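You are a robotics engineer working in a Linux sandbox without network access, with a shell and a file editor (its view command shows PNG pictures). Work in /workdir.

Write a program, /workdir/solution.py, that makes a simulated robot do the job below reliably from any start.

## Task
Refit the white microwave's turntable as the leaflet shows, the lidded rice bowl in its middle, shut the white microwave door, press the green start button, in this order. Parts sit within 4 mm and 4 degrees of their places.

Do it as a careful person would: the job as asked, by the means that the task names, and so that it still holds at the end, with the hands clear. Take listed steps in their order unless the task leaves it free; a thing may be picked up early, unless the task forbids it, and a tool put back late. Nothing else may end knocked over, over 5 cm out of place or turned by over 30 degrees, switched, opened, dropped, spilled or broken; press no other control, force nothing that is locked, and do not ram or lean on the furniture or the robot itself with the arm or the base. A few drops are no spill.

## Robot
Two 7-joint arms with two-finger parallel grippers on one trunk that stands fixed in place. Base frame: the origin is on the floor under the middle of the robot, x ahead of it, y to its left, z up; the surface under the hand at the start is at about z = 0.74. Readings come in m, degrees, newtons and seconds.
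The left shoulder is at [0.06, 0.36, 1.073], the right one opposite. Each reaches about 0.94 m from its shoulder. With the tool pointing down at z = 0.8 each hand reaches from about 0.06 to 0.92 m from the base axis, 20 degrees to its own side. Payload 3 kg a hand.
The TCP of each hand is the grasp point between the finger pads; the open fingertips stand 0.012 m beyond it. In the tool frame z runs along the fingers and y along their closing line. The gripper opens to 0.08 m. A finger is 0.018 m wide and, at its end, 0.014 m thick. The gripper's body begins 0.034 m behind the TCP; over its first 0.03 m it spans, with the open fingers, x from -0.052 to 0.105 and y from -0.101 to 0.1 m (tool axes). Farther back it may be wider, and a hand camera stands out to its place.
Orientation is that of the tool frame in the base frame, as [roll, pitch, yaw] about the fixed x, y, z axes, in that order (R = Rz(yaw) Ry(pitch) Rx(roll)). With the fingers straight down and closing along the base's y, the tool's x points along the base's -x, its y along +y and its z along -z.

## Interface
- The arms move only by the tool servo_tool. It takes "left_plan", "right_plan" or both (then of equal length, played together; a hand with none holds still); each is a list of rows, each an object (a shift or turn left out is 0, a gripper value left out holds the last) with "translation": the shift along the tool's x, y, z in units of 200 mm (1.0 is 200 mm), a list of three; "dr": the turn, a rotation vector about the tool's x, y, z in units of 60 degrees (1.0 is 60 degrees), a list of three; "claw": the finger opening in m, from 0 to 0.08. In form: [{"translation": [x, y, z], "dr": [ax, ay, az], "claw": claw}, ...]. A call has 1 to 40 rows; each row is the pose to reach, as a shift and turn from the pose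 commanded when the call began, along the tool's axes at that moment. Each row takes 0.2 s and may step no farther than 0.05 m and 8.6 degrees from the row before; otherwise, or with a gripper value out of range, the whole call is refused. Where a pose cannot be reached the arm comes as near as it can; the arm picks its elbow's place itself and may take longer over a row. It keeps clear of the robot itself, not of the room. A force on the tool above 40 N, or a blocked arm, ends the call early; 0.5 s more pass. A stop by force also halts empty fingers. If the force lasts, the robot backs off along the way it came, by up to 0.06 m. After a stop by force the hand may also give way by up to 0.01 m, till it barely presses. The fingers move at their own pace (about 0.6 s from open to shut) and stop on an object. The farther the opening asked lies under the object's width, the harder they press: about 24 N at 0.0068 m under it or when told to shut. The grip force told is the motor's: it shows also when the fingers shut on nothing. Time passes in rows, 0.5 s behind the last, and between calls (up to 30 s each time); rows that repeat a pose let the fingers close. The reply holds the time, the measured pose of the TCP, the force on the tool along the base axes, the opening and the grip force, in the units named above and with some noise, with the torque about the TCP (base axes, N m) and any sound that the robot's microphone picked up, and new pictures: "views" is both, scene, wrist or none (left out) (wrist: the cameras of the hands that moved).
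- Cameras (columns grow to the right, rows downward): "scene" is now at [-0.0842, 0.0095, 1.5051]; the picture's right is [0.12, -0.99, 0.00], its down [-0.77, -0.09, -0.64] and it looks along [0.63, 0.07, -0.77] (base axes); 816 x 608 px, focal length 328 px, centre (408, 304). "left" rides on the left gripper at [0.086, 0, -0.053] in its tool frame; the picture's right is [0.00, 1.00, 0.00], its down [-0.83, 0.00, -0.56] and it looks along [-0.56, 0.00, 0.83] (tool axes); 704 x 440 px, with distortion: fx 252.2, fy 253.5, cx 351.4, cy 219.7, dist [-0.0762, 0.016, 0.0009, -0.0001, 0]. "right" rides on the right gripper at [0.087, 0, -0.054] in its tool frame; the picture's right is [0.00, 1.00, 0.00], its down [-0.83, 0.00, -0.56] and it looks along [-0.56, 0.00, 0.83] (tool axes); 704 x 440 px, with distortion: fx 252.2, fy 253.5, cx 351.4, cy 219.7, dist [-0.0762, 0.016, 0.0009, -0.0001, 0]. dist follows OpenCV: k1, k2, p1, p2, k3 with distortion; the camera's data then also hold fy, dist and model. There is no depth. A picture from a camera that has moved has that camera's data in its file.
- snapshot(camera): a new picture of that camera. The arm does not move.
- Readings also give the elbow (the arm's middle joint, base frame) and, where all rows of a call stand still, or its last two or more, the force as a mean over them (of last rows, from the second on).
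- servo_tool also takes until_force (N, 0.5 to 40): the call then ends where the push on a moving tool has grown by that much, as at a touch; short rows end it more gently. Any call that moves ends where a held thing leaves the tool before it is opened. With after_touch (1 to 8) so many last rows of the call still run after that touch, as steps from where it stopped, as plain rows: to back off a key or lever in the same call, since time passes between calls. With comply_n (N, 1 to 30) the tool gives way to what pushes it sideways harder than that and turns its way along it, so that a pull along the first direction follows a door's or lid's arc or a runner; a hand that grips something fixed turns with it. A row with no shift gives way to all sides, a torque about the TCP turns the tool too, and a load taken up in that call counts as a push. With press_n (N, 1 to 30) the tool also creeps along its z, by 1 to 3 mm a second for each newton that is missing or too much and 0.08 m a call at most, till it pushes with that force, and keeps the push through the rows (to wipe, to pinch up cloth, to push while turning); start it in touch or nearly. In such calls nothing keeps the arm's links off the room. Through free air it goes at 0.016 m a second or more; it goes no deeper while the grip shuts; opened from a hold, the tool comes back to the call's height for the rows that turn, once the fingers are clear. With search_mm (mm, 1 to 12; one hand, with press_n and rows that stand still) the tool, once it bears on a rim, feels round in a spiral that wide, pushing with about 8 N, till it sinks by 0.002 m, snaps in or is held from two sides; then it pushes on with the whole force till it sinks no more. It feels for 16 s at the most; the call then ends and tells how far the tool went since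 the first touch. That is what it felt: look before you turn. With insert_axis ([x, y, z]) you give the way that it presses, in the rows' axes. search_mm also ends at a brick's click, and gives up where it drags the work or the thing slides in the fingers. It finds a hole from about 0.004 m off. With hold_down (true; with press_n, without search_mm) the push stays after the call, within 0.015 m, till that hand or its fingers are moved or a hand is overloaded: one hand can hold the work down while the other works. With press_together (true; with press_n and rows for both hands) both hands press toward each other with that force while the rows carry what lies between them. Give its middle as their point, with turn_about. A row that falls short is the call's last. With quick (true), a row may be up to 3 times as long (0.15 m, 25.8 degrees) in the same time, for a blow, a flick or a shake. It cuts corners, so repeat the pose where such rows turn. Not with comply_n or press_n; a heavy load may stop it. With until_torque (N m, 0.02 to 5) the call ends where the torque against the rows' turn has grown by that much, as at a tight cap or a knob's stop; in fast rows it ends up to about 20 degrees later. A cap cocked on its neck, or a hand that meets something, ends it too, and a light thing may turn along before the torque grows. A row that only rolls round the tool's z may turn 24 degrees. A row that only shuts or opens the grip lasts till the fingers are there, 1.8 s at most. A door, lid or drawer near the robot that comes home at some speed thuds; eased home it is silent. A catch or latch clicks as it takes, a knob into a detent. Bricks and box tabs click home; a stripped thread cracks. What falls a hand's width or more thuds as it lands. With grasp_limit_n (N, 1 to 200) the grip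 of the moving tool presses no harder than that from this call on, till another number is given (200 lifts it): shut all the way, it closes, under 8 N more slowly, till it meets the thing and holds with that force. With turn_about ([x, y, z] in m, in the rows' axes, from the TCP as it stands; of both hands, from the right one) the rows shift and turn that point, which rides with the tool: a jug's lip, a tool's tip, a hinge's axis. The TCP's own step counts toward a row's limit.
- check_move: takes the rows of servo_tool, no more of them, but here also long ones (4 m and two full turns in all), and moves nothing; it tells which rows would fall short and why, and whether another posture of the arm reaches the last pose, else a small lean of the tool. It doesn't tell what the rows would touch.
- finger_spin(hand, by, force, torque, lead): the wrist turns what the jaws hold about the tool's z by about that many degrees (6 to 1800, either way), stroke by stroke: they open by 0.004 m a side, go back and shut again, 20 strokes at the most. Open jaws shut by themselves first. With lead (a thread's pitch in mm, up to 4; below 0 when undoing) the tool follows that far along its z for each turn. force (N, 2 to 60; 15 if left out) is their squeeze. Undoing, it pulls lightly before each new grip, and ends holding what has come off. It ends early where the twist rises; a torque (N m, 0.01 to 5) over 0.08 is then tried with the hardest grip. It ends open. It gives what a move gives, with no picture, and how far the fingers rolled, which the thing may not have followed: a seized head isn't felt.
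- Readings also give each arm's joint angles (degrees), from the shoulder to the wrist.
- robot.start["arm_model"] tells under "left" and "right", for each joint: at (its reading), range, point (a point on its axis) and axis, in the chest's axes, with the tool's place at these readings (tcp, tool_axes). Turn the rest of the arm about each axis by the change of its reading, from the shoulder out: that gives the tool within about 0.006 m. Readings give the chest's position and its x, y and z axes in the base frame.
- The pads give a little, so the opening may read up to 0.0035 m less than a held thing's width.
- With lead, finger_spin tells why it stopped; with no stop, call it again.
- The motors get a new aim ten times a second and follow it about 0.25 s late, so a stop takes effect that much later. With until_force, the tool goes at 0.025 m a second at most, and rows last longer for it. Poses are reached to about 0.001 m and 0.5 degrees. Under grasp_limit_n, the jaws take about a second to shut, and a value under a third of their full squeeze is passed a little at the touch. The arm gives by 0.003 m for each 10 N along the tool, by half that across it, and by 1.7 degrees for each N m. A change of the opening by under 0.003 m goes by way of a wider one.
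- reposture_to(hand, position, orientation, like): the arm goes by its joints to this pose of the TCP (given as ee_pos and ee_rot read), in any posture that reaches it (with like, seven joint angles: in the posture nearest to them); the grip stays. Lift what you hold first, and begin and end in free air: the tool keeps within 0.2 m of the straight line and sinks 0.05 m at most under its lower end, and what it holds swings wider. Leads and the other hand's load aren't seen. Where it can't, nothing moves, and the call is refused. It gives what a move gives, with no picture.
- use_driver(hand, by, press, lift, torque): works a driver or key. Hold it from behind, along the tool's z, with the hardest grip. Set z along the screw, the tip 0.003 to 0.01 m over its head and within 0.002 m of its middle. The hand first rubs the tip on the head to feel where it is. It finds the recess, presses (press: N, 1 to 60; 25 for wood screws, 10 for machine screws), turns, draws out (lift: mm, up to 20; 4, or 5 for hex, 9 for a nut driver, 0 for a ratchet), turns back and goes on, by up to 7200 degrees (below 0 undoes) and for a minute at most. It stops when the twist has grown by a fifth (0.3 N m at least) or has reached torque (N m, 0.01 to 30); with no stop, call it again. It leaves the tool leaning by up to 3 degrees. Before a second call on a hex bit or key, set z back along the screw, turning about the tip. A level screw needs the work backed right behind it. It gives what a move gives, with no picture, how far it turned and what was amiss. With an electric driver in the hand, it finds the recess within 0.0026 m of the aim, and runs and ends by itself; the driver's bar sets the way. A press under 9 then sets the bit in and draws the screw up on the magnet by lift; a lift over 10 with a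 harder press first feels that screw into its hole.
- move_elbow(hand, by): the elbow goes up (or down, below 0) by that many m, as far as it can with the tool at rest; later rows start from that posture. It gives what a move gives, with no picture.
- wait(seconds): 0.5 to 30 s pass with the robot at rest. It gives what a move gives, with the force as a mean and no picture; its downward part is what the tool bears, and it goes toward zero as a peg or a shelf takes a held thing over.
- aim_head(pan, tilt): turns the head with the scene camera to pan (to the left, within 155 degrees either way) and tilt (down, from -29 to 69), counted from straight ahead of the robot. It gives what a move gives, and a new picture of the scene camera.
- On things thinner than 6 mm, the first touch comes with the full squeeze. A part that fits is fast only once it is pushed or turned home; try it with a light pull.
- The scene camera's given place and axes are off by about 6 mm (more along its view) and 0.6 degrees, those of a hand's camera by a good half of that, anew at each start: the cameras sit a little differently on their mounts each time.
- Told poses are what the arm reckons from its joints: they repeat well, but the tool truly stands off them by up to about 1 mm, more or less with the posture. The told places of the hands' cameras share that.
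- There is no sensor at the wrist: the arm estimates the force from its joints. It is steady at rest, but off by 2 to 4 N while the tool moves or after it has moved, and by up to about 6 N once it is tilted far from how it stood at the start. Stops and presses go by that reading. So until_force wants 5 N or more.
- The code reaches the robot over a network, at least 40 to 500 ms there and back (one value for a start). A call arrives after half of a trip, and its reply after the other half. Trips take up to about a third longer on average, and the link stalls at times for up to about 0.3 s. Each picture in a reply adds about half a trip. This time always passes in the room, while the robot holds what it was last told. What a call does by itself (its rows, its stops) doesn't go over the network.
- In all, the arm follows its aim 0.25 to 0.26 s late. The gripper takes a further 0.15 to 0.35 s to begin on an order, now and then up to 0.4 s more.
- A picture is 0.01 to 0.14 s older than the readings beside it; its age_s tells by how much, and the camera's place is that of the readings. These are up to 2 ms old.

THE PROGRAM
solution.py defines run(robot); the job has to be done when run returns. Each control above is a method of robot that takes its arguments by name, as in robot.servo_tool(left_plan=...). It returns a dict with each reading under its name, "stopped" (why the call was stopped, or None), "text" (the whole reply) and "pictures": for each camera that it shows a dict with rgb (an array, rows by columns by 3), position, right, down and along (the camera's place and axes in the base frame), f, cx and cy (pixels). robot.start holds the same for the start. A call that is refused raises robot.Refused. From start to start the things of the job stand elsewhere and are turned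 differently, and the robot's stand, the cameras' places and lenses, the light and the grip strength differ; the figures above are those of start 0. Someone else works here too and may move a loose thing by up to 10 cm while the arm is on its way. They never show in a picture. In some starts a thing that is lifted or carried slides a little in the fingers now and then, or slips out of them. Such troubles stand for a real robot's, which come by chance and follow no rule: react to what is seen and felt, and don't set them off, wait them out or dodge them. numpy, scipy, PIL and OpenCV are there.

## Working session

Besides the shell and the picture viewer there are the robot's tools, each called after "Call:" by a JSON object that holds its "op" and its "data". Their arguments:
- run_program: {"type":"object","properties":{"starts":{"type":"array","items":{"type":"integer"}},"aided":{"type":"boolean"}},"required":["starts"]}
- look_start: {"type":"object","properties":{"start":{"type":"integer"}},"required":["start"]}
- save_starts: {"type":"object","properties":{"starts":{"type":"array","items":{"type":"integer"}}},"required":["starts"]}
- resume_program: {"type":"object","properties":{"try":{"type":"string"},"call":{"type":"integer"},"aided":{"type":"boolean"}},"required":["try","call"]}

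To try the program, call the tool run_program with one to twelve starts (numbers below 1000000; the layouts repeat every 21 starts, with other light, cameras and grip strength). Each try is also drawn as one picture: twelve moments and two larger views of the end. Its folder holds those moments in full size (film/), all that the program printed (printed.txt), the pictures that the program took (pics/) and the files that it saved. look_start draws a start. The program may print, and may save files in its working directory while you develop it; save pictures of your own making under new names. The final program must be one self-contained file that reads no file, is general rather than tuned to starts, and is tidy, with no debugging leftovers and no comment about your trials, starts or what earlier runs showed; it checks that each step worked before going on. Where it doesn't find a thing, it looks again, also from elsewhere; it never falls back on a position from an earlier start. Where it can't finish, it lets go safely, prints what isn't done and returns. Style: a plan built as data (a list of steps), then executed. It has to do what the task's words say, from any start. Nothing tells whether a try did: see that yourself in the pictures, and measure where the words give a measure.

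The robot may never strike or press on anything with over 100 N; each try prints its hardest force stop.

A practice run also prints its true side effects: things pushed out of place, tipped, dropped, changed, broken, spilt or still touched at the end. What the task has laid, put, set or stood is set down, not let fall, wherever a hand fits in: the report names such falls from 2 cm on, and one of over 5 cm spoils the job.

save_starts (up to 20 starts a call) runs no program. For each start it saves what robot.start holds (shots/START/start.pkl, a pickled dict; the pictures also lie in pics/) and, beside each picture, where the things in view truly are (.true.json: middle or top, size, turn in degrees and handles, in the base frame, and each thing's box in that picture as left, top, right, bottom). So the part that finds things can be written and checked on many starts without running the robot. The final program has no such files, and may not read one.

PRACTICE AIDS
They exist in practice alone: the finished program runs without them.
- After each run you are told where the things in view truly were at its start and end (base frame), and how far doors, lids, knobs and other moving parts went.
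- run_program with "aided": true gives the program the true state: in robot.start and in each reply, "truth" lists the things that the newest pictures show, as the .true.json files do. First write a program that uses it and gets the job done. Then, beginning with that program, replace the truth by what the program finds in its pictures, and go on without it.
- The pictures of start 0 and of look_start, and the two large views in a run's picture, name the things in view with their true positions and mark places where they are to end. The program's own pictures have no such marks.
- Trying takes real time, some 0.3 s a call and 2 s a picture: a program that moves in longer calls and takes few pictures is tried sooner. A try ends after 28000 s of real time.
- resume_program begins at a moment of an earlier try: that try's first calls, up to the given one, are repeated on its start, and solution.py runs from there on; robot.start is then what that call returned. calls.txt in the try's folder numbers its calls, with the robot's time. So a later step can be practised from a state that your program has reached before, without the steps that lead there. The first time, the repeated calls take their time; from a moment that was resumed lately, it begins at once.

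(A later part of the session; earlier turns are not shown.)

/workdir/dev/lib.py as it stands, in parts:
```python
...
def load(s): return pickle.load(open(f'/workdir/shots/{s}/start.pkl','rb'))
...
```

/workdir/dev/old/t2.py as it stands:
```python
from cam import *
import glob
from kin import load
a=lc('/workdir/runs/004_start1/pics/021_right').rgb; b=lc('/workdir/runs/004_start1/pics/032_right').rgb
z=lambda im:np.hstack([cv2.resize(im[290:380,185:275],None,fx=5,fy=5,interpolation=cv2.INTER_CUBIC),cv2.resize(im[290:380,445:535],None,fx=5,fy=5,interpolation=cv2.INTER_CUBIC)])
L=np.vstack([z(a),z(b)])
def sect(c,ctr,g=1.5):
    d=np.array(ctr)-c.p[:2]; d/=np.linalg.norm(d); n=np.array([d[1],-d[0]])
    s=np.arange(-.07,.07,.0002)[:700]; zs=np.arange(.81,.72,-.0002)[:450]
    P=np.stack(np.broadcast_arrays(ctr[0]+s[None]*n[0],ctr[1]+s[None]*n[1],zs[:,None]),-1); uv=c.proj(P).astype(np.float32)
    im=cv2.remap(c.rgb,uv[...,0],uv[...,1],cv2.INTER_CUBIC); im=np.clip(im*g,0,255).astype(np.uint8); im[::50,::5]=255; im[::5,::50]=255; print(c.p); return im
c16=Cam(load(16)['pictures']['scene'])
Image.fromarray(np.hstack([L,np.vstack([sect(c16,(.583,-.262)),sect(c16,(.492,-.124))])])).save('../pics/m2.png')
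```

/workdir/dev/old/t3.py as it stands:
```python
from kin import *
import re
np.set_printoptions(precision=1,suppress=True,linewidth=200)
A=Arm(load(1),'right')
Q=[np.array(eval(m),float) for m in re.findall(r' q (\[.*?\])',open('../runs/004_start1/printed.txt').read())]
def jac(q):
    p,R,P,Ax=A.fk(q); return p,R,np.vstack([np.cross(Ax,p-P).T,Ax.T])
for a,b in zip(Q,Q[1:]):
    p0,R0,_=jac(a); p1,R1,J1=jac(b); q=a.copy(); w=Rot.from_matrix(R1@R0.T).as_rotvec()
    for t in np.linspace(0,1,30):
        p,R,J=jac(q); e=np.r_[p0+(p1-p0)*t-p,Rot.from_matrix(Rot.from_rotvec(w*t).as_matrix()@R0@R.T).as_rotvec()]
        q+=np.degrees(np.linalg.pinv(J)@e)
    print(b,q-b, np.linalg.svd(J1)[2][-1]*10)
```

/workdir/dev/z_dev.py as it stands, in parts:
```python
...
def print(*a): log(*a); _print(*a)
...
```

```bash
cd /workdir/dev; cat e_survey.py f_transfer.py
```

```text
# ---------------------------------------------------------------- finding things

INSPECTION = tool((-.13, 0, .862), 0, 20)


def withdraw_hands(cell):
    """Up, straight back and aside: safe before anything is known of the room."""
    for arm in cell.arms:
        here = arm.pose
        way = [Pose((*here.p[:2], 1.18), here.R), Pose((.33, here.p[1], 1.18), here.R)]
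        arm.move(*way, *[arm.chain.pose(PARKED)] * (arm is cell.left), claw=.08)


def calibrate_camera(arm):
    """Finds how the camera sits on its mount from where it sees the finger pads."""
    arm.mount_error = Pose((0, 0, 0))
    view = arm.look()
    view.camera = arm.pose.inverse() * view.camera
    span = (.012, .001)
    seen, score = search(view, pad_outline(arm.opening), arm.mount_error, grid(x=span, y=span, z=span),
                         (.003, .003, .004, .4, .4, .4), blur=2.0, tries=2)
    if score < .6:
        raise Trouble(f"the {arm.name} camera does not see its fingers")
    arm.mount_error = seen.inverse()


def find_microwave(cell):
    arm = cell.right
    ahead = Pose((.75, .05, 0))
    for vantage in ((.33, -.2, 1.15), (.3, -.1, 1.2), (.3, -.3, 1.2), (.36, 0, 1.2)):
        arm.move(tool(vantage, 0, 90, 180))
        view = arm.look()
        room, score = search(view, MICROWAVE_OUTLINE, ahead, grid(x=(.18, .005), y=(.25, .006), yaw=(8, 4)),
                             (.01, .01, .0003, 0, 0, 2), blur=2.0)
        if score > .45:
            break
    else:
        raise Trouble("the microwave was not found")
    cell.stand_at(room.inverse())
    cell.left.park()
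    arm.go(OVERVIEWS[0])
    room, _ = search(arm.look(), MICROWAVE_OUTLINE, Pose((0, 0, 0)), grid(x=(.008, .002), y=(.008, .002), yaw=(1, .5)),
                     (.004, .004, 0, 0, 0, .5))
    cell.stand_at(room.inverse() * cell.base)


def spot_shaft(view):
    """How far off its expected place a close picture shows the drive shaft: a bright top, dark all round."""
    grey = cv2.GaussianBlur(np.log(view.rgb.mean(2) + 8), (0, 0), .8)
    shifts = grid(x=(.008, .0002), y=(.008, .0002))[:, :3]
    top, rim = (sample(grey, view.project(SHAFT_TOP + shifts[:, None] + radius * heading(np.arange(0, 360, 15))))
                for radius in (.0017, .0033))
    return shifts[np.argmax(np.tanh((top - rim) / .15).mean(1))]


def spot(view, part, middle, reach):
    """The best match for a part that lies level within reach (x, y) of a point, and its score."""
    step = np.linalg.norm(view.camera.p - middle) / 130
    offsets = grid(x=(reach[0], step), y=(reach[1], step), yaw=(52, 15) if part is COUPLER else (0, 1))
    spread = (.005, .005, 0, 0, 0, 15 if part.marks else 0)
    pose, _ = search(view, part.body(UP), Pose(middle), offsets, spread, part.tint)
    if part.marks:
        turns = grid(yaw=(60, 1.5))
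        pose = level(pose.p, pose.yaw + turns[np.argmax(view.scores(part.marks(UP), pose, turns)), 5])
    pose, score = settle(view, part.outline(view, pose), pose, spread, part.tint, (3, 2, 2))
    return level(pose.p, wrap(pose.yaw, 120)), score


def refine(view, part, guesses, reach, spread):
    """The best match for a part near any of some poses, and its score."""
    step = np.linalg.norm(view.camera.p - guesses[0].p) / 130
    offsets = grid(x=(reach, step), y=(reach, step))
    starts, fits = [], []
    for guess in guesses:
        scores = view.scores(part.outline(view, guess), guess, offsets, part.tint, 1.5)
        starts.append((guess + offsets[np.argmax(scores), :3], scores.max()))
    for pose, score in sorted(starts, key=lambda start: -start[1])[:4]:
        for reaches in ((7, 6, 5), (4, 3, 3), (2.5, 2, 2)):
            pose, score = settle(view, part.outline(view, pose), pose, spread, part.tint, reaches)
        fits.append((pose, score))
    return max(fits, key=lambda fit: fit[1])


OVERVIEWS = [tool((-.33, -.17, 1.0), 0, 50), tool((-.33, -.05, .93), 0, 45), tool((-.3, -.3, .95), -10, 50),
             tool((-.36, -.12, .9), 0, 30), tool((-.24, -.4, .97), -20, 50)]


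def survey(cell, view, parts):
    """Notes where a picture shows parts that wait outside the microwave; returns those that it shows."""
    seen = []
    for part in parts:
        middle, reach = ((-.12, -.43), (.2, .14)) if part is PLATE else ((-.24, -.14), (.15, .33))
        place, score = spot(view, part, np.array([*middle, part.rest]), reach)
        log('survey', part.name, place.p, round(place.yaw), round(float(score), 2), err(cell, part, place))
        if score > part.least_score:
            cell.places[part] = place
            seen.append(part)
    return seen


def find(cell, part):
    """Looks over the counter, from one place after another, till the part is seen."""
    arm = cell.right
    arm.other.park()
    arm.grip(.08)
    for vantage in OVERVIEWS:
        arm.go(vantage)
        if part in survey(cell, arm.look(), PARTS[PARTS.index(part):]):
            return
    raise Trouble(f"the {part.name} was not found")


# ---------------------------------------------------------------- choosing how to carry a part

def pinch(point, yaw, dip, roll=0):
    """Tool pose that has the lowest corner of the pads at a point."""
    pose = tool(point, yaw, dip, roll)
    return pose * Pose((.009 * np.sign(pose.R[2, 0]), 0, -.012))


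def penalty(room, enough):
    return 4 * max(0, 1 - room / enough) ** 2 if room > 0 else np.inf


def inside(place):
    return place.p[0] > FRONT and abs(place.p[1]) < .15 and place.p[2] > .77


DRAGS = sorted((np.array([x, y, 0]) for x in np.arange(-.1, .03, .02) for y in np.arange(-.06, .07, .02)),
               key=np.linalg.norm)
STAGING_SPOTS = list(product(np.arange(-.34, -.17, .04), np.arange(-.28, .09, .04), [COUNTER]))


@dataclass(eq=False)
class Grip:
    pose: Pose          # of the tool, in the part's frame
    width: float
    cost: float = 0
    enters: bool = True

    @property
    def opening(self):
        return self.width + .014


@dataclass
class Trip:
    cost: float = np.inf
    grip: Grip = None
    drag: np.ndarray = None     # shift along the counter before the part is lifted
    goal: Pose = None           # where the part ends
    arm: Arm = None

    def __lt__(self, other):
        return self.cost < other.cost


class Planner:
    """Finds an arm, a grip and a free way that bring a part to its seat, or else to a handier spot."""

    part = None
    grips = ()
    drags = DRAGS
    hands = ("right", "left")
    carry_height = .803
    hop = .016              # how far it is lifted to be set right within the cavity
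    fair_cost = np.inf      # above this, a stop on the counter for a new grip is considered

    def __init__(self, cell):
        self.cell = cell
        self.around = cell.obstacles(PARTS[:PARTS.index(self.part) + 1])
        self.place = cell.places[self.part]
        self.within = inside(self.place)
        self.hover = self.hop if self.within else .016
        if self.within:
            self.carry_height, self.drags = self.part.seat + self.hop, DRAGS[:1]

    # -- the stretches of a trip, as tool poses

    def approach(self, grip, place):
        grasp = place * grip.pose
        slant = grasp.R[:, 2] * -.035 + UP * (0 if inside(place) else .02)
        return [grasp + slant, grasp + slant * .3, grasp]

    def lift(self, grip, place, drag):
        grasp = place * grip.pose
        return [grasp + UP * .003, grasp + (drag + UP * .003), grasp + (drag + UP * (self.carry_height - place.p[2]))]

    def descent(self, grip, goal):
        back = PANEL - .015 - self.part.radius if inside(goal) and not self.within else 0
        return [goal * grip.pose + (back, 0, self.carry_height - goal.p[2]), goal * grip.pose + UP * self.hover]

    def way(self, trip, place):
        return (self.approach(trip.grip, place) + self.lift(trip.grip, place, trip.drag)
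                + self.descent(trip.grip, trip.goal) + self.approach(trip.grip, trip.goal)[::-1])

    # -- what they cost

    def crowding(self, way, grip, loaded):
        """A cost for how near hand and part come to other things."""
        way, small = dense(way, .012), finger_balls(grip.opening)
        if loaded:
            small = np.concatenate([finger_balls(grip.width), placed(self.part.balls, grip.pose.inverse())])
        cost = penalty(self.around.gap_along(HAND_BALLS, way) - .002, .012)
        return cost if cost == np.inf else cost + penalty(self.around.gap_along(small, way), .005)

    def fetching(self, grip, place, drags):
        """Cost of taking the part up from a place, and the drag that frees it."""
        faces_robot = (place * grip.pose).R[0, 2] < -.3
        cost = np.inf if faces_robot else self.crowding(self.approach(grip, place), grip, False)
        best, best_drag = np.inf, None
        for drag in drags:
            extra = 10 * np.linalg.norm(drag)
            if cost + extra < cost + best:
                extra += self.crowding(self.lift(grip, place, drag), grip, True) / 2
                best, best_drag = (extra, drag) if extra < best else (best, best_drag)
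        return grip.cost + cost + best, best_drag

    def yaw_cost(self, yaw):
        return abs(yaw) / 400

    def seatings(self, grip):
        """Yields (cost, seat) for the ways that the part, so held, goes in."""
        for yaw in range(-180, 180, 10):
            seat = level((0, 0, self.part.seat), yaw)
            cost = self.yaw_cost(yaw) if (seat * grip.pose).R[0, 2] > .3 else np.inf
            for way, loaded in ((self.approach(grip, seat), False), (self.descent(grip, seat), True)):
                cost += cost < np.inf and self.crowding(way, grip, loaded)
            if cost < np.inf:
                yield cost, seat

    # -- the search

    def direct_trips(self, place, seatings, drags):
        trips = []
        for grip, seats in seatings.items():
            fetch, drag = self.fetching(grip, place, drags)
            trips += [Trip(fetch + cost, grip, drag, seat) for cost, seat in seats if fetch < np.inf]
        return sorted(trips)

    def handy_spots(self, seatings):
        """Free spots on the counter from which the part can go straight to its seat, with the cost of that."""
        spots = [level(point, yaw) for point, yaw in product(STAGING_SPOTS, (-40, -20, 0, 20))]
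        onward = [(self.direct_trips(spot, seatings, DRAGS[:1]), spot) for spot in spots
                  if self.around.gap_along(self.part.balls + (0, 0, .01, .01), [spot]) > 0]
        onward = sorted((entry for entry in onward if entry[0]), key=lambda entry: entry[0][0])
        spots = [(self.cheapest(trips[:4], spot).cost, spot) for trips, spot in onward[:16]]
        return sorted(spots, key=lambda entry: entry[0])[:5]

    def staged_trips(self, place, spots):
        fetches = sorted(((*self.fetching(grip, place, self.drags), grip) for grip in self.grips),
                         key=lambda fetch: fetch[0])
        trips = []
        for (fetch, drag, grip), (onward, spot), third in product(fetches[:8], spots, (0, 120, 240)):
            goal = level(spot.p, spot.yaw + third)
            cost = fetch + self.fetching(grip, goal, DRAGS[:1])[0] + abs(wrap(goal.yaw - place.yaw)) / 90
            trips.append(Trip(onward + cost, grip, drag, goal))
        return sorted(trips)

    def cheapest(self, trips, place):
        """Gives the trips an arm; returns the best one."""
        best = Trip()
        for trip, (rank, name) in product(trips[:40], enumerate(self.hands)):
            if (cost := trip.cost + rank) < best.cost:
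                arm, grip = getattr(self.cell, name), trip.grip
                crossing = [self.lift(grip, place, trip.drag)[-1], self.descent(grip, trip.goal)[0]]
                cost += self.crowding(crossing, grip, True) / 2
                cost += cost < best.cost and penalty(arm.plan(self.way(trip, place), self.around)[0], .018)
                best = min(best, Trip(cost, grip, trip.drag, trip.goal, arm))
        return best

    def choose(self):
        place = self.cell.places[self.part]
        seatings = {grip: seats for grip in self.grips
                    if (grip.enters or self.within) and (seats := list(self.seatings(grip)))}
        best = self.cheapest(self.direct_trips(place, seatings, self.drags), place)
        if best.cost > self.fair_cost:
            staged = self.cheapest(self.staged_trips(place, self.handy_spots(seatings)), place)
            best = staged if staged.cost + 3 < best.cost else best
        if best.arm is None:
            raise Trouble(f"there is no free way to fetch the {self.part.name}")
        return best
```

```bash
cd /workdir/dev; cat g_parts.py z_dev.py mk.sh l.sh x1.py x3.py v.py t1.py
```

```text
# ---------------------------------------------------------------- handling the parts

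class Transfer(Planner):
    """Takes a part up, carries it and sets it down."""

    arm = grip = None
    press = .002        # how far under its place the part is aimed

    def run(self, trip):
        self.arm, self.grip = trip.arm, trip.grip
        self.fetch(trip)
        self.arm.move(*self.descent(self.held, trip.goal)[:-1], stride=.02, degrees=4)
        if inside(trip.goal):
            self.seat(trip.goal)
        else:
            self.lower(trip.goal)
        self.release()

    @property
    def held(self):
        """The grip as it has turned out."""
        return Grip(self.arm.hold.inverse(), self.grip.width)

    def confirm(self, place):
        """Looks at the part from close by and gives its exact place."""
        seen, score = refine(self.arm.look(), self.part, [place], .01, (.003, .003, 0, 0, 0, 2))
        log('confirm', seen.p - place.p, round(float(score), 2), err(self.cell, self.part, seen))
        if score < .6 * self.part.least_score:
            raise Trouble(f"the {self.part.name} is no longer where it was")
        return seen

    def fetch(self, trip):
        arm, part, grip = self.arm, self.part, self.grip
        place = self.cell.places[part]
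        arm.other.park()
        arm.go(*self.way(trip, place), without=[part])
        place = self.confirm(place)
        arm.grip(grip.opening)
        arm.move(self.approach(grip, place)[1], stride=.015)
        place = self.cell.places[part] = self.confirm(place)
        if arm.touch(place * grip.pose):
            raise Trouble(f"the fingers met something on their way to the {part.name}")
        arm.grip(0)
        if abs(arm.opening - grip.width) > .005:
            raise Trouble(f"the fingers missed the {part.name}")
        arm.load, arm.hold = part, arm.pose.inverse() * self.cell.places.pop(part)
        arm.move(*self.lift(self.held, place, trip.drag), stride=.015)
        self.check_load(arm.look())

    def slips(self, pose):
        """Poses that the held part may have turned to."""
        about = self.arm.pose
        return [pose.turned(about.R[:, 1], degrees, about.p) for degrees in range(-9, 10, 3)]

    def check_load(self, view):
        """Sees how the part sits in the fingers."""
        arm, part = self.arm, self.part
        seen, score = refine(view, part, self.slips(arm.pose * arm.hold), .01, (.002, .002, .002, 2, 2, 3))
        log('load', seen.p - (arm.pose * arm.hold).p, 'tilt', round(seen.tilt, 1), round(float(score), 2), err(self.cell, part, seen))
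        if arm.opening < self.grip.width - .005 or score < .6 * part.least_score:
            raise Trouble(f"the {part.name} has slipped")
        arm.hold = arm.pose.inverse() * seen

    def bring(self, goal):
        """The tool pose that shifts the held part to a place and turns it to that place's yaw."""
        held = self.arm.pose * self.arm.hold
        return self.arm.pose.turned(UP, goal.yaw - held.yaw, held.p) + (goal.p - held.p)

    def seat(self, goal):
        self.arm.move(self.bring(goal + UP * self.hover), stride=.02)
        self.check_load(self.arm.look())
        self.lower(goal)

    def lower(self, goal):
        """Lets the part down till it bears; returns how far above the goal it then is."""
        self.arm.move(self.bring(goal + UP * self.hover), stride=.015)
        self.arm.touch(self.bring(goal + UP * -self.press), stride=.0015)
        return (self.arm.pose * self.arm.hold).p[2] - goal.p[2]

    def release(self):
        arm, grip = self.arm, self.held
        arm.grip(grip.width + .006)
        place = self.cell.places[self.part] = arm.pose * arm.hold
        arm.load = None
        arm.move(*self.approach(grip, place)[1::-1], stride=.008)


def coupler_grips():
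    """Across two lobe tips for the way in; steep ones, also on a lobe or in a notch, for tight spots."""
    for side in range(0, 360, 60):
        sign = 1 if side % 120 else -1
        tips, lobe, notch = sign * .0072 * heading(side), sign * -.017 * heading(side), sign * -.0046 * heading(side)
        for dip in (40, 44):
            yield Grip(pinch(tips + UP * .002, side, dip), .0337)
        for (point, yaw, width), skew, dip, roll, height in product(
                ((tips, side, .0337), (lobe, side, .0086), (notch, side + 90, .03)),
                (0, -12, 12), (58, 70, 83), (0, 180), (.002, .005)):
            corner = point + UP * height - heading(yaw) * .008 * (dip - 45) / 45
            yield Grip(pinch(corner, yaw + skew, dip, roll), width, abs(skew) / 12 + 300 * height, False)


class CouplerTransfer(Transfer):
    part, grips, fair_cost = COUPLER, list(coupler_grips()), 8

    def yaw_cost(self, yaw):
        """The lobes are to lie between the plate's studs, and the plate comes in a little turned."""
        return (wrap(yaw - self.cell.places[PLATE].yaw - 25, 120) / 10) ** 2 + abs(yaw) / 400

    def seat(self, goal):
        arm = self.arm
        arm.move(goal * self.held.pose + (-.038, 0, .017))
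        view = arm.look()
        self.check_load(view)
        goal = goal + spot_shaft(view)
        log('goal', goal.p)
        log('height', self.lower(goal))
        self.check_load(arm.look())


def ring_grips():
    """On the hoop for the way in; on a wheel for setting it right."""
    for at, side, dip in product(range(0, 360, 10), (-90, 90), (42, 50)):
        if abs(wrap(at, 120)) > 15:
            yield Grip(pinch(.0835 * heading(at) + UP * .002, at + side, dip), .006, 2)
    for at in (0, 120, 240):
        yield Grip(pinch(.1 * heading(at) + UP * .004, at + 180, 52), .014, enters=False)


class RingTransfer(Transfer):
    part, grips, press, hop, fair_cost = RING, list(ring_grips()), .0003, .003, 16

    def yaw_cost(self, yaw):
        """One wheel is to face the robot."""
        return abs(wrap(yaw - 60, 120)) / (1 if self.within else 15) + abs(yaw) / 400

    def seated(self):
        return np.hypot(*self.place.p[:2]) < .0015 and abs(wrap(self.place.yaw - 60, 120)) < 2


class PlateTransfer(Transfer):
    """The plate is taken by its rim, one finger over and one under it, and hangs a little in that grip."""

    part, hands, drags, carry_height = PLATE, ("right",), DRAGS[:1], .915
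    grips = [Grip(tool(heading(yaw) * -.106 + UP * .004, yaw, -11, 90), .008) for yaw in range(-180, 180, 4)]

    # Stations of the hand: distance from the plate's axis, height over its underside, dip.
    COME = ((.135, .05, 30), (.12, .032, 30), (.085, .032, 30))
    RAISE = ((.085, .045, 20), (.085, .058, 10), (.085, .07, 0))
    LAY = ((.1, .052, 0), (.102, .042, 10), (.104, .03, 20), (.105, .018, 30), (.105, .012, 34))
    ROUND_PANEL = ((-.22, -.42), (-.29, -.36), (-.325, -.28), (-.33, -.17), (-.285, -.08), (-.22, -.03))

    @staticmethod
    def stations(grip, place, stations):
        yaw = (place * grip.pose).heading
        return [tool(place.p - heading(yaw) * out + UP * up, yaw, dip, 90) for out, up, dip in stations]

    def approach(self, grip, place):
        return self.stations(grip, place, self.LAY[-2::-1] if inside(place) else self.COME + self.RAISE)

    def lift(self, grip, place, drag):
        raised = self.stations(grip, place, self.RAISE)[-1]
        return [raised, raised + UP * (self.carry_height - raised.p[2])]

    def descent(self, grip, goal):
        """Round the panel, with the wrist kept between the two arms' bases, and into the cavity."""
        way, between = [], self.cell.base.apply((.1, .05, 0))
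        for x, y in self.ROUND_PANEL:
            yaw = bearing((x, y, 0) - between)
            way.append(tool((x, y, self.carry_height) - .1 * heading(yaw), yaw, 0, 90))
        over = self.stations(grip, goal, self.LAY)[0]
        return [*way, over + (-.12, -.008, .06), over + UP * .018]

    def yaw_cost(self, yaw):
        return 0

    def slips(self, pose):
        about = self.arm.pose
        return [pose.turned(about.R[:, 0], pitch, about.p).turned(about.R[:, 2], roll, about.p)
                for pitch, roll in product(range(-14, 15, 2), range(-6, 7, 2))]


import pickle, time, traceback, base64, sys
np.set_printoptions(precision=4, suppress=True, linewidth=200)
META = []; TRUTH = {}; NCALL = [0]; VERBOSE = [True]
_call, _look = Cell.call, Arm.look
LOG = open('log.txt', 'w', buffering=1); _print = print
def log(*a): _print(*a, file=LOG)
def print(*a): log(*a); _print(*a)
def call(self, control, **kw):
    NCALL[0] += 1
    try:
        rep = _call(self, control, **kw)
    except Trouble as t:
        log('  #%d REFUSED' % NCALL[0], t); raise
    for t in rep.get('truth') or []: TRUTH[t['name']] = dict(t, call=NCALL[0])
    h = kw.get('hand') or ('left' if 'left_plan' in kw else 'right' if 'right_plan' in kw else None)
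    if h:
        a = getattr(self, h); P = a.pose; z = P.R[:, 2]
        extra = {k: v for k, v in rep.items() if not k.startswith(('left', 'right', 'chest', 'head', 'stopped in', 'stops so')) and k not in ('t', 'text', 'pictures', 'truth', 'taken') and v}
        log('  #%d %s %s t%.0f' % (NCALL[0], h[0], control[:4], rep['t']), P.p, 'h%.0f d%.0f' % (np.degrees(np.arctan2(z[1], z[0])), np.degrees(np.arcsin(-z[2]))),
              'F', a.read('wrist_force').round(1), 'o%.4f g%.0f' % (a.opening, a.read('grip_force')), 'q', a.posture.round().astype(int).tolist(),
              ('off %.0f' % np.abs(a.posture - kw['like']).max()) if 'like' in kw else '', extra or '')
    return rep
def look(self):
    v = _look(self); c = self.cell
    META.append(dict(call=NCALL[0], hand=self.name, camera=(v.camera.p, v.camera.R), base=(c.base.p, c.base.R), tool=(self.pose.p, self.pose.R), opening=self.opening,
                     by=[sys._getframe(k).f_code.co_name for k in (1, 2)], load=self.load and self.load.name, hold=self.load and (self.hold.p, self.hold.R),
                     truth={k: t for k, t in TRUTH.items() if t['call'] == NCALL[0]}))
    pickle.dump(META, open('meta.pkl', 'wb'))
    return v
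Cell.call, Arm.look = call, look
NAMES = {COUPLER: ('drive coupler', .006), RING: ('roller ring', .007), PLATE: ('small glass turntable', .004), BOWL: ('bowl of lemon rice', .0275), LID: ('splatter lid', .018)}
def true_pose(cell, part):
    n, h = NAMES[part]; t = TRUTH[n]; yaw = t['yaw'] + 90
    off = {COUPLER: .004, RING: .0052}.get(part, 0)
    return cell.base * level(np.array(t['centre']) - UP * h - off * heading(yaw), yaw)
def save_state(cell, tag):
    pr = lambda P: P and (P.p, P.R)
    st = dict(call=NCALL[0], readings={k: v for k, v in cell.readings.items() if k not in ('pictures', 'text', 'truth')}, base=pr(cell.base), truth=TRUTH,
              places={p.name: pr(P) for p, P in cell.places.items()}, arms=[(pr(a.mount_error), a.load and a.load.name, pr(a.hold)) for a in cell.arms])
    pickle.dump(st, open('state_%s.pkl' % tag, 'wb')); log('STATE', tag, 'call', NCALL[0], 't', cell.readings['t'])
def make_cell(robot):
    for t in robot.start.get('truth') or []: TRUTH[t['name']] = dict(t, call=0)
    if not STATE: return Cell(robot)
    st = pickle.loads(base64.b64decode(STATE)); TRUTH.update(st['truth']); NCALL[0] = st['call']
    class R: start = st['readings']
    cell = Cell(R); cell.robot = robot; cell.stand_at(Pose(*st['base'])); by = {p.name: p for p in PARTS}
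    cell.places = {by[n]: Pose(*P) for n, P in st['places'].items()}
    for a, (m, l, h) in zip(cell.arms, st['arms']): a.mount_error, a.load, a.hold = Pose(*m), by.get(l), h and Pose(*h)
    return cell
def err(cell, part, P):
    t = TRUTH.get(NAMES[part][0])
    if not t: return ''
    T = true_pose(cell, part)
    return 'ERR %s %.0f true %s yaw %.0f tilt %s%s' % (((P.p - T.p) * 1e3).round(1), wrap(P.yaw - T.yaw, 120), T.p.round(3), T.yaw, t['tilt'], '' if t['call'] == NCALL[0] else ' (old)')
def frame_err(cell):
    return TRUTH and ((cell.base.apply(np.array(TRUTH['white microwave door']['pivot']) * (1, 1, 0) + (.161, -.168, 0)) * 1e3).round(1), round(cell.base.yaw, 2))
def begin(robot):
    cell = make_cell(robot)
    if not STATE:
        withdraw_hands(cell)
        for a in cell.arms: calibrate_camera(a)
        find_microwave(cell)
        log('frame', frame_err(cell))
        save_state(cell, 'begin')
    return cell
def show(cell,a,tag,parts=None):
    v=a.look()
    for p in parts or (PLATE,):
        t=TRUTH[NAMES[p][0]]; c=cell.base.apply(t['centre']); d=turn(UP,-a.pose.heading)@(c-a.pose.p)
        if t['call']==NCALL[0]: log(tag,p.name[-5:],c.round(4),'yaw',t['yaw']+90,'tilt',t['tilt'],t['foot_top_z'],'rel',(d*1e3).round(1),'o %.4f'%a.opening,'F',a.read('wrist_force').round(1),'T',a.read('wrist_torque').round(2))
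    return v
def pin(cell): cell.stand_at(Pose(-(np.array(TRUTH['white microwave door']['pivot'])*(1,1,0)+(.161,-.168,0))))
#!/bin/bash
# mk.sh experiment.py [state.pkl]
cd /workdir/dev; cat [a-h]_*.py z_dev.py $1 > ../solution.py
if [ -n "$2" ]; then echo "STATE='$(base64 -w0 ../runs/$2)'" >> ../solution.py; else echo "STATE=None" >> ../solution.py; fi
cd /tmp; python3 -c "exec(open(\"/workdir/solution.py\").read())"
#!/bin/bash
# l.sh [n-th last run] : log without call lines
d=$(ls -d /workdir/runs/*/ | tail -${1:-1} | head -1); echo $d; grep -v '^  #' $d/log.txt
def do(cell,cls):
    part=cls.part
    for k in range(5):
        if part in cell.places and inside(cell.places[part]):
            a=cell.right; a.other.park(); a.grip(.08); a.go(INSPECTION); v=a.look()
            P,sc=spot(v,part,np.array([0,0,part.seat]),(.02,.02)); log('inside',P.p,P.yaw,sc,err(cell,part,P)); cell.places[part]=P
            if part is COUPLER or cls(cell).seated(): break
        else: find(cell,part)
        t=cls(cell); t.run(t.choose())
    save_state(cell,cls.part.name.split()[-1])
def run(robot):
    cell=begin(robot); pin(cell)
    if not STATE: do(cell,CouplerTransfer)
    do(cell,RingTransfer)
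    find(cell,PLATE)
    t=PlateTransfer(cell); trip=t.choose(); a=t.arm=trip.arm; g=t.grip=trip.grip; place=cell.places[PLATE]
    a.go(*t.way(trip,place),without=[PLATE])
    place=t.confirm(place)
    come=t.stations(g,place,t.COME); up=t.stations(g,place,t.RAISE)
    a.move(come[1]); a.touch(come[2]); a.grip(0); show(cell,a,'gripped')
    a.move(*up,stride=.005,degrees=2)
    a.move(t.lift(g,place,0)[-1],stride=.01); show(cell,a,'high')
    D=t.descent(g,trip.goal)
    a.move(*D[:-1],stride=.015,degrees=3); show(cell,a,'gate')
    a.move(D[-1],stride=.015); show(cell,a,'over')
    save_state(cell,'over')
def run(robot):
    cell=begin(robot); a=cell.right
    def rep(tag):
        show(cell,a,tag); T=true_pose(cell,RING); log('      ring',(T.p*1e3).round(1),round(T.yaw))
    a.grip(0,16); rep('weak')
    r,y=.1045,-.0015
    for t,d in ((16,0),(14,0),(12.5,5),(11,11),(9.5,16),(8,20),(6,26),(4,31),(2.3,35)):
        s,c=np.sin(np.radians(t)),np.cos(np.radians(t))
        a.move(tool((.095-(.095+r)*c+.004*s,y,.8+(.095+r)*s),0,d,90),stride=.003,degrees=2); rep('lay %.1f'%t)
    save_state(cell,'laid')
    P=a.pose; up=P.R[:,1]*np.sign(P.R[2,1]); o=a.opening
    a.servo([P+up*.002,P+up*.004,P+up*.004],[o+.004,o+.008,o+.008]); rep('open')
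    P=a.pose
    for k in range(1,8):
        a.move(P+(-.005*k,0,0),stride=.002); rep('out')
from lib import *
V={v.call:v for v in views(sys.argv[1]+'*')}
ks=[int(k) for k in sys.argv[2].split(',')]; ks=[list(V)[k] if k<0 else k for k in ks]
ims=[]
for k in ks:
    v=V[k]; items=[(p.outline(v,true_pose(v,p)),true_pose(v,p)) for p in PARTS if true_pose(v,p)] if len(sys.argv)>3 else []
    ims.append(draw(v,items or [(circle(.001,0),Pose([0,0,0]))],zoom=1,pad=5000))
sheet(ims,2,labels=ks)
from lib import *
import time
cls=eval(sys.argv[1])
for s in (eval(sys.argv[2]) if len(sys.argv)>2 else range(21)):
    c=offline(s); t=cls(c); t0=time.time()
    if t.part not in c.places: print(s,'no truth'); continue
    for k in range(3):
        P=c.places[t.part]
        try:
            T=t.choose(); way=t.way(T,P); print(s if k==0 else '   ',P.p[:2].round(3),round(P.yaw),T.arm.name,'pick',hd(way[2]),'under' if way[2].R[2,0]<0 else '','w',T.grip.width,'drag',T.drag[:2].round(2),'to',T.goal.p[:2].round(2),round(T.goal.yaw),hd(way[-1]),'cost %.1f'%T.cost,[round(float(T.arm.plan(l,t.around)[0]),3) for l in [way]],'gap %.1f %.1f'%(1e3*t.around.gap_along(HAND_BALLS,way[:3]),1e3*t.around.gap_along(finger_balls(T.grip.opening),way[:3])),'%.0fs'%(time.time()-t0))
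        except Trouble as e: print(s,P.p[:2],round(P.yaw),'NONE'); break
        if T.goal.p[0]>FRONT: break
        c.places[t.part]=T.goal
```

```bash
cd /workdir/dev; cat lib.py; cat t2.py t3.py; ls ../runs | tail -12; ls ../shots | tr '\n' ' '
```

```text
import sys,os,json,glob,pickle,re
from PIL import Image
D='/workdir/dev/'
exec(''.join(open(f).read() for f in sorted(glob.glob(D+'[a-h]_*.py'))))
np.set_printoptions(precision=4,suppress=True,linewidth=200)
def load(s): return pickle.load(open(f'/workdir/shots/{s}/start.pkl','rb'))
def truth(s):
    o={}
    for f in glob.glob(f'/workdir/shots/{s%21}/pics/*.true.json'):
        for t in json.load(open(f))['things']: o[t['name']]=t
    return o
def shaft(s): return np.array(truth(s)['white microwave door']['pivot'])*[1,1,0]+[.161,-.168,0]
def pic(f):
    f=f.replace('.png',''); d=json.load(open(f+'.json')); d['rgb']=np.array(Image.open(f+'.png').convert('RGB')); return d
def campose(d): return Pose.from_axes(d['position'],[d['right'],d['down'],d['along']])
def toolpose(st,h): return Pose(st[h+'_ee_pos'],Rotation.from_euler('xyz',st[h+'_ee_rot'],degrees=True).as_matrix())
def draw(view,items,zoom=3,pad=25,gamma=.8,size=None):
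    pts=[view.project(p.apply(o)).mean(1) for o,p in items]
    H,W=view.rgb.shape[:2]
    lo=np.clip(pts[0].min(0)-pad,0,[W-20,H-20]).astype(int); hi=np.clip(pts[0].max(0)+pad,lo+20,[W,H]).astype(int)
    if size: zoom=min(size[0]/(hi-lo)[0],size[1]/(hi-lo)[1])
    im=view.rgb[lo[1]:hi[1],lo[0]:hi[0]]; im=(255*np.clip(im/np.percentile(im,99.8),0,1)**gamma).astype(np.uint8)
    im=cv2.resize(im,None,fx=zoom,fy=zoom,interpolation=cv2.INTER_CUBIC)
    for P,c in zip(pts,[(255,0,0),(0,255,0),(0,0,255),(255,0,255),(0,255,255),(255,255,0)]*3):
        for u in (P-lo+.5)*zoom-.5:
            if np.abs(u).max()<5000: cv2.circle(im,(int(round(u[0])),int(round(u[1]))),1,c,-1)
    return im
def ortho(view,o,a,b,na,nb,res):
    P=np.array(o)+np.arange(na)[None,:,None]*res*np.array(a)+np.arange(nb)[:,None,None]*res*np.array(b)
    return cv2.remap(view.rgb,view.project(P),None,cv2.INTER_CUBIC).clip(0,255).astype(np.uint8)
def sheet(ims,cols,out='/tmp/a.png',labels=None):
    h=max(i.shape[0] for i in ims); w=max(i.shape[1] for i in ims)
    S=np.zeros((h*-(-len(ims)//cols),w*cols,3),np.uint8)
    for k,i in enumerate(ims):
        S[k//cols*h:k//cols*h+i.shape[0],k%cols*w:k%cols*w+i.shape[1]]=i
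        if labels: cv2.putText(S,str(labels[k]),(k%cols*w+3,k//cols*h+13),0,.45,(255,255,0),1)
    Image.fromarray(S).save(out)
def views(run):
    run=glob.glob('/workdir/runs/'+run)[0]; M=pickle.load(open(run+'/meta.pkl','rb'))
    fs=[f for f in sorted(glob.glob(run+'/pics/*.png'),key=lambda f:int(os.path.basename(f).split('_')[0])) if not os.path.basename(f).startswith('000')][-len(M):]
    out=[]
    for m,f in zip(M,fs):
        assert m['hand'] in f
        d=pic(f); v=View(d,Pose(*m['camera']),scr(Pose(*m['tool']),m['opening'])); v.m=m; v.tool=Pose(*m['tool']); v.base=Pose(*m['base']); v.told=campose(d); v.call=m['call']; v.d=d; v.start=int(run.split('start')[-1].split('_')[0]); out.append(v)
    return out
NAMES={COUPLER:('drive coupler',.006),RING:('roller ring',.007),PLATE:('small glass turntable',.004),BOWL:('bowl of lemon rice',.0275),LID:('splatter lid',.018)}
def recal(run):
    """views in the true room frame, mounts fitted anew"""
    V=views(run); E={}
    for v in V:
        h=v.m['hand']; T=v.base.inverse()*v.tool; v.camera=T.inverse()*v.told
        if h not in E:
            sp=(.012,.001); E[h]=search(v,pad_outline(v.m['opening']),Pose([0,0,0]),grid(x=sp,y=sp,z=sp),(.003,.003,.004,.4,.4,.4),blur=2.0,tries=2)[0].inverse()
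        v.base=Pose(-shaft(v.start)); v.tool=v.base*T; v.camera=v.tool*E[h]*v.camera; v.screens=scr(v.tool,v.m['opening'])
    return V
def true_pose(v,part):
    n,h=NAMES[part]; t=v.m['truth'].get(n)
    if t is None: return None
    yaw=t['yaw']+90; off={COUPLER:.004,RING:.0052}.get(part,0)
    return v.base*level(np.array(t['centre'])-UP*h-off*heading(yaw),yaw)
def cached():
    out=[]
    for r,L in pickle.load(open('/tmp/A.pkl','rb')).items():
        for d,p,R,m,tp,tR,s in L:
            v=View(d,Pose(p,R),scr(Pose(tp,tR),m['opening'])); v.m=m; v.tool=Pose(tp,tR); v.start=s; v.base=Pose(-shaft(s)); v.call=m['call']; out.append(v)
    return out
def offline(s):
    class R: start=load(s%21)
    c=Cell(R); c.stand_at(Pose(-shaft(s))); T=truth(s)
    class V: m={'truth':T}; base=c.base
    for p in PARTS:
        P=true_pose(V,p)
        if P: c.places[p]=P
    for a in c.arms:
        c.readings[a.name+'_joint angles']=PARKED
    return c
def hd(P):
    z=P.R[:,2]; return 'h%.0f d%.0f'%(np.degrees(np.arctan2(z[1],z[0])),np.degrees(np.arcsin(-z[2])))
def worst(ob,balls,way):
    way=dense(way,.012); B=carried(balls,np.array([k.p for k in way]),np.array([k.R for k in way]))
    g=ob.gap(B[:,:,None]); i,j=np.unravel_index(g.argmin(),g.shape); return '%.1fmm ball %s at %s'%(g.min()*1e3,balls[j].round(3),B[i,j,:3].round(3))
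def armlimit(arm,way,ob):
    room,q=arm.plan(way,ob)
    if q is None: return 'no plan'
    Q=q[None]; g=(9,); sl=(99,)
    for k,P in enumerate(dense(way)):
        Q,_=arm.chain.approach(Q,P,3); L=arm.chain.links(Q)[0]; G=ob.gap(L[:,None]); S=np.minimum(Q[0]-arm.chain.low,arm.chain.high-Q[0])
        if G.min()<g[0]: g=(round(float(G.min()),3),int(G.argmin()),L[G.argmin(),:3].round(2),k)
        if S.min()<sl[0]: sl=(round(float(S.min()),1),'j%d'%(S.argmin()+1),k,Q[0].round())
    return room.round(3),g,sl,len(dense(way))
def scr(T,o): return Obstacles(np.concatenate([FURNITURE,OPEN_DOOR]),np.empty((0,4)),placed(finger_balls(o+.01)+(0,0,0,.002),T))
def deaths(arm,way,ob,n=6):
    Q=arm.chain.postures(way[-1]); W=dense(way[::-1]); out=[]
    for k,P in enumerate(W):
        if not len(Q): break
        Q,m=arm.chain.approach(Q,P,2); L=arm.chain.links(Q); G=ob.gap(L[:,:,None]); S=np.minimum(Q-arm.chain.low,arm.chain.high-Q)
        dead=(G.min(1)<0)|(S.min(1)<-1)|(m>.01)
        for i in np.where(dead)[0]: out.append('   %d/%d %s q%s %s'%(k,len(W),P.p.round(2),Q[i].round().astype(int).tolist(),'link %d %s'%(G[i].argmin(),L[i,G[i].argmin(),:3].round(2)) if G[i].min()<0 else 'j%d'%(S[i].argmin()+1) if S[i].min()<-1 else 'miss'))
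        Q=Q[~dead]
    print(arm.name,'alive',len(Q),'of',len(Q)+len(out)); print('\n'.join(out[-n:]))
from lib import *
for s in eval(sys.argv[1]):
    c=offline(s); t=PlateTransfer(c); P=level(c.places[PLATE].p,0); 
    if len(sys.argv)>2: exec(sys.argv[2])
    for a in [c.right]:
        ob=a.obstacles(PARTS[:3]); hs=0
        row=[]
        for G in t.grips:
            hp=round(np.degrees(np.arctan2(*G.pose.R[1::-1,2]))); goal=level((0,0,PLATE.seat),hs-hp); T=Trip(0,G,np.zeros(3),goal)
            f=t.fetching(G,P,t.drags)[0]; e=t.crowding(t.approach(G,goal),G,False)+t.crowding(t.descent(G,goal),G,True); x=t.crowding([t.lift(G,P,0)[-1],t.descent(G,goal)[0]],G,True)
            row.append(' F' if f==np.inf else ' E' if e==np.inf else ' X' if x==np.inf else '%2.0f'%(1e3*a.plan(t.way(T,P),ob)[0]))
        print('%2d %s %3d'%(s,P.p[:2].round(3),round(c.places[PLATE].yaw)),' '.join(row[:6]),'|',' '.join(row[6:]),)
from lib import *
for s,k in eval(sys.argv[1]):
    c=offline(s); t=PlateTransfer(c); P=level(c.places[PLATE].p,0)
    if len(sys.argv)>2: exec(sys.argv[2])
    ob=t.around
    G=t.grips[k]; hp=round(np.degrees(np.arctan2(*G.pose.R[1::-1,2]))); ld=np.concatenate([finger_balls(G.width), placed(PLATE.balls, G.pose.inverse())])
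    print(s,hp,P.p[:2],c.places[LID].p, c.posts[:2,:2].ravel())
    print(' ',worst(ob,HAND_BALLS,t.approach(G,P)),'|',worst(ob,HAND_BALLS,t.lift(G,P,0)))
    goal=level((0,0,PLATE.seat),-hp)
    way=t.way(Trip(0,G,0,goal),P); a=c.right
    deaths(a,way,a.obstacles(PARTS[:3]),3); print(armlimit(a,way,a.obstacles(PARTS[:3])))
019_start1
020_start1
021_start1
022_start1
022_start3
023_start3
024_start3
025_start3
026_start3
027_start3
028_start3
029_start3
0 1 10 11 12 13 14 15 16 17 18 19 2 20 21 22 3 4 5 6 7 8 9 
```

View /workdir/start0/pics/000_scene.png

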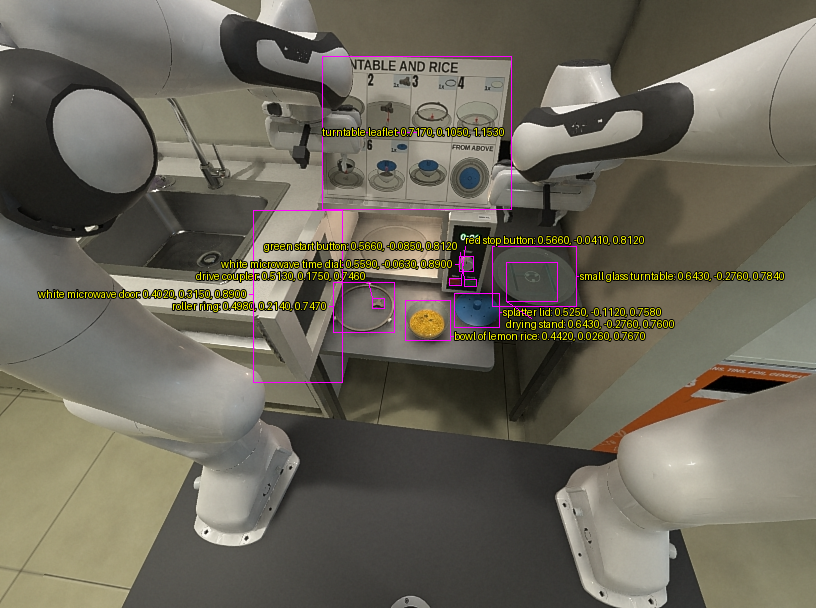

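```bash
cd /workdir; cat shots/0/pics/000_scene.true.json | python3 -c "
import json,sys
d=json.load(sys.stdin)
for k,v in d.items():
    if k!='things': print(k,v)
for t in d['things']: print({k:v for k,v in t.items() if k!='box'})
"; ls runs/028_start3 runs/028_start3/film; grep -v '^  #' runs/028_start3/log.txt | cut -c1-200 | head -50
```

```text
time_s 0.0
{'name': 'roller ring', 'centre': [0.498, 0.214, 0.747], 'size': [0.175, 0.183, 0.014], 'yaw': -86.0, 'tilt': 0, 'foot_top_z': [0.74, 0.754]}
{'name': 'small glass turntable', 'centre': [0.643, -0.276, 0.784], 'size': [0.245, 0.245, 0.022], 'yaw': -85.0, 'tilt': 0, 'foot_top_z': [0.773, 0.795]}
{'name': 'bowl of lemon rice', 'centre': [0.442, 0.026, 0.767], 'size': [0.121, 0.121, 0.055], 'yaw': -90.0, 'tilt': 0, 'foot_top_z': [0.74, 0.795]}
{'name': 'splatter lid', 'centre': [0.525, -0.112, 0.758], 'size': [0.128, 0.128, 0.036], 'yaw': -85.0, 'tilt': 0, 'foot_top_z': [0.74, 0.776]}
{'name': 'drive coupler', 'centre': [0.513, 0.175, 0.746], 'size': [0.035, 0.032, 0.012], 'yaw': -93.0, 'tilt': 0, 'foot_top_z': [0.74, 0.752]}
{'name': 'white microwave door', 'centre': [0.402, 0.315, 0.89], 'handles': [[0.265, 0.364, 0.89]], 'moves': 'turns', 'axis': [0.0, 0.0, -1.0], 'pivot': [0.57, 0.328, 0.88], 'now': 90.0, 'shut_open': [0.0, 90.0]}
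{'name': 'green start button', 'centre': [0.566, -0.085, 0.812], 'handles': [[0.562, -0.085, 0.812]], 'moves': 'slides', 'axis': [1.0, 0.0, 0.0], 'now': -0.0, 'shut_open': [0.0, 0.003]}
{'name': 'white microwave time dial', 'centre': [0.559, -0.063, 0.89], 'handles': [[0.556, -0.063, 0.89]], 'moves': 'turns', 'axis': [1.0, 0.0, 0.0], 'pivot': [0.568, -0.063, 0.89], 'now': 0.0, 'shut_open': [0.0, 300.0]}
{'name': 'turntable leaflet', 'centre': [0.717, 0.105, 1.153], 'size': [0.42, 0.193, 0.265], 'yaw': -90.0, 'tilt': 0, 'foot_top_z': [1.02, 1.285]}
{'name': 'red stop button', 'centre': [0.566, -0.041, 0.812], 'handles': [[0.562, -0.041, 0.812]], 'moves': 'slides', 'axis': [1.0, 0.0, 0.0], 'now': -0.0, 'shut_open': [0.0, 0.003]}
{'name': 'drying stand', 'centre': [0.643, -0.276, 0.76], 'size': [0.122, 0.124, 0.04], 'yaw': -85.0, 'tilt': 0, 'foot_top_z': [0.74, 0.78]}
runs/028_start3:
calls.txt
film
film.png
log.txt
meta.pkl
pics
printed.txt
solution.py
state_laid.pkl

runs/028_start3/film:
00_272s.png
01_272s.png
02_295s.png
03_295s.png
04_295s.png
05_313s.png
06_313s.png
07_331s.png
08_331s.png
09_331s.png
10_349s.png
11_349s.png
weak table [-0.004  0.002  0.85 ] yaw 20.0 tilt 10 [0.813, 0.887] rel [102.5   1.5 -16.5] o 0.0116 F [ 1.4  1.9 -5.2] T [-0.6   0.51  0.18]
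      ring [ -1.1   1.9 782. ] -10
lay 16.0 table [0.007 0.001 0.838] yaw 20.0 tilt 10 [0.801, 0.875] rel [102.1   2.1 -17.7] o 0.0118 F [ 3.8  0.6 -8. ] T [-0.65  0.27  0.36]
      ring [ -1.1   1.9 782. ] -10
lay 14.0 table [ 0.004 -0.     0.831] yaw 20.0 tilt 10 [0.794, 0.868] rel [101.8   1.5 -16.9] o 0.0118 F [ 3.2  1.5 -7. ] T [-0.53  0.37  0.25]
      ring [ -1.1   1.9 782. ] -10
lay 12.5 table [ 0.002 -0.     0.821] yaw 20.0 tilt 13 [0.775, 0.866] rel [101.    1.9 -22.1] o 0.0112 F [ 2.5  0.4 -5.2] T [-0.6   0.16  0.35]
      ring [ -1.1   1.9 782. ] -10
lay 11.0 table [0.001 0.001 0.817] yaw 21.0 tilt 12 [0.775, 0.86] rel [100.9   1.6 -20.4] o 0.0080 F [ 3.2  1.  -4.1] T [-0.62  0.03  0.15]
      ring [ -9.1   0.8 782. ] -9
lay 9.5 table [0.    0.001 0.816] yaw 21.0 tilt 11 [0.776, 0.855] rel [101.2   2.6 -17.6] o 0.0068 F [ 4.2  0.4 -3.7] T [-0.58  0.    0.27]
      ring [-11.1   1.9 783. ] -10
lay 8.0 table [-0.001  0.001  0.813] yaw 21.0 tilt 9 [0.777, 0.849] rel [100.8   2.5 -15.3] o 0.0072 F [ 4.   2.3 -0.8] T [-0.48 -0.23  0.17]
      ring [-12.1   1.9 783. ] -10
lay 6.0 table [-0.001  0.002  0.809] yaw 21.0 tilt 6 [0.781, 0.836] rel [102.3   3.8 -11. ] o 0.0091 F [ 1.6  2.  -1.7] T [-0.62 -0.31  0.16]
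      ring [-13.1   1.8 784. ] -9
lay 4.0 table [-0.001  0.002  0.806] yaw 22.0 tilt 4 [0.783, 0.829] rel [102.7   3.   -9.1] o 0.0104 F [2.2 3.1 0.1] T [-0.65 -0.1   0.03]
      ring [-14.1   0.8 784. ] -9
lay 2.3 table [-0.001  0.002  0.803] yaw 21.0 tilt 2 [0.786, 0.819] rel [103.2   3.4  -5.8] o 0.0118 F [1.9 2.2 3.3] T [-0.62 -0.49  0.26]
      ring [-13.1  -0.2 783. ] -9
STATE laid call 149 t 328.8
open table [0.    0.002 0.802] yaw 22.0 tilt 4 [0.781, 0.824] rel [101.8   3.1  -9.5] o 0.0194 F [1.7 3.8 3.7] T [-0.55 -0.06  0.13]
      ring [-13.1  -0.2 783. ] -9
out table [-0.001  0.002  0.801] yaw 22.0 tilt 1 [0.786, 0.816] rel [105.8   3.9  -9.2] o 0.0198 F [ 1.4  3.3 -0.1] T [-0.53 -0.12  0.  ]
      ring [-13.1  -0.2 783. ] -9
out table [-0.001  0.002  0.801] yaw 22.0 tilt 1 [0.786, 0.816] rel [111.1   3.4 -10.3] o 0.0198 F [ 1.   2.1 -0.4] T [-0.43 -0.09  0.11]
      ring [-13.1  -0.2 783. ] -9
out table [-0.001  0.002  0.801] yaw 22.0 tilt 1 [0.786, 0.816] rel [115.6   2.9 -10.7] o 0.0198 F [2.5 2.7 1.2] T [-0.6   0.14  0.01]
      ring [-13.1  -0.2 783. ] -9
out table [-0.001  0.002  0.801] yaw 22.0 tilt 1 [0.786, 0.816] rel [120.5   2.4 -10.7] o 0.0198 F [2.3 2.6 0.2] T [-0.43 -0.04  0.02]
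      ring [-13.1  -0.2 783. ] -9
out table [-0.001  0.002  0.801] yaw 22.0 tilt 1 [0.786, 0.816] rel [126.4   3.8 -10.9] o 0.0198 F [1.5 3.9 1. ] T [-0.63  0.   -0.12]
      ring [-13.1  -0.2 783. ] -9
out table [-0.001  0.002  0.801] yaw 22.0 tilt 1 [0.786, 0.816] rel [130.7   3.3  -9.8] o 0.0198 F [ 4.5  3.1 -0.3] T [-0.57  0.09  0.04]
      ring [-13.1  -0.2 783. ] -9
out table [-0.001  0.002  0.801] yaw 22.0 tilt 1 [0.786, 0.816] rel [136.    2.9 -11. ] o 0.0198 F [4.5 1.8 0.1] T [-0.36  0.06  0.05]
      ring [-13.1  -0.2 783. ] -9
```

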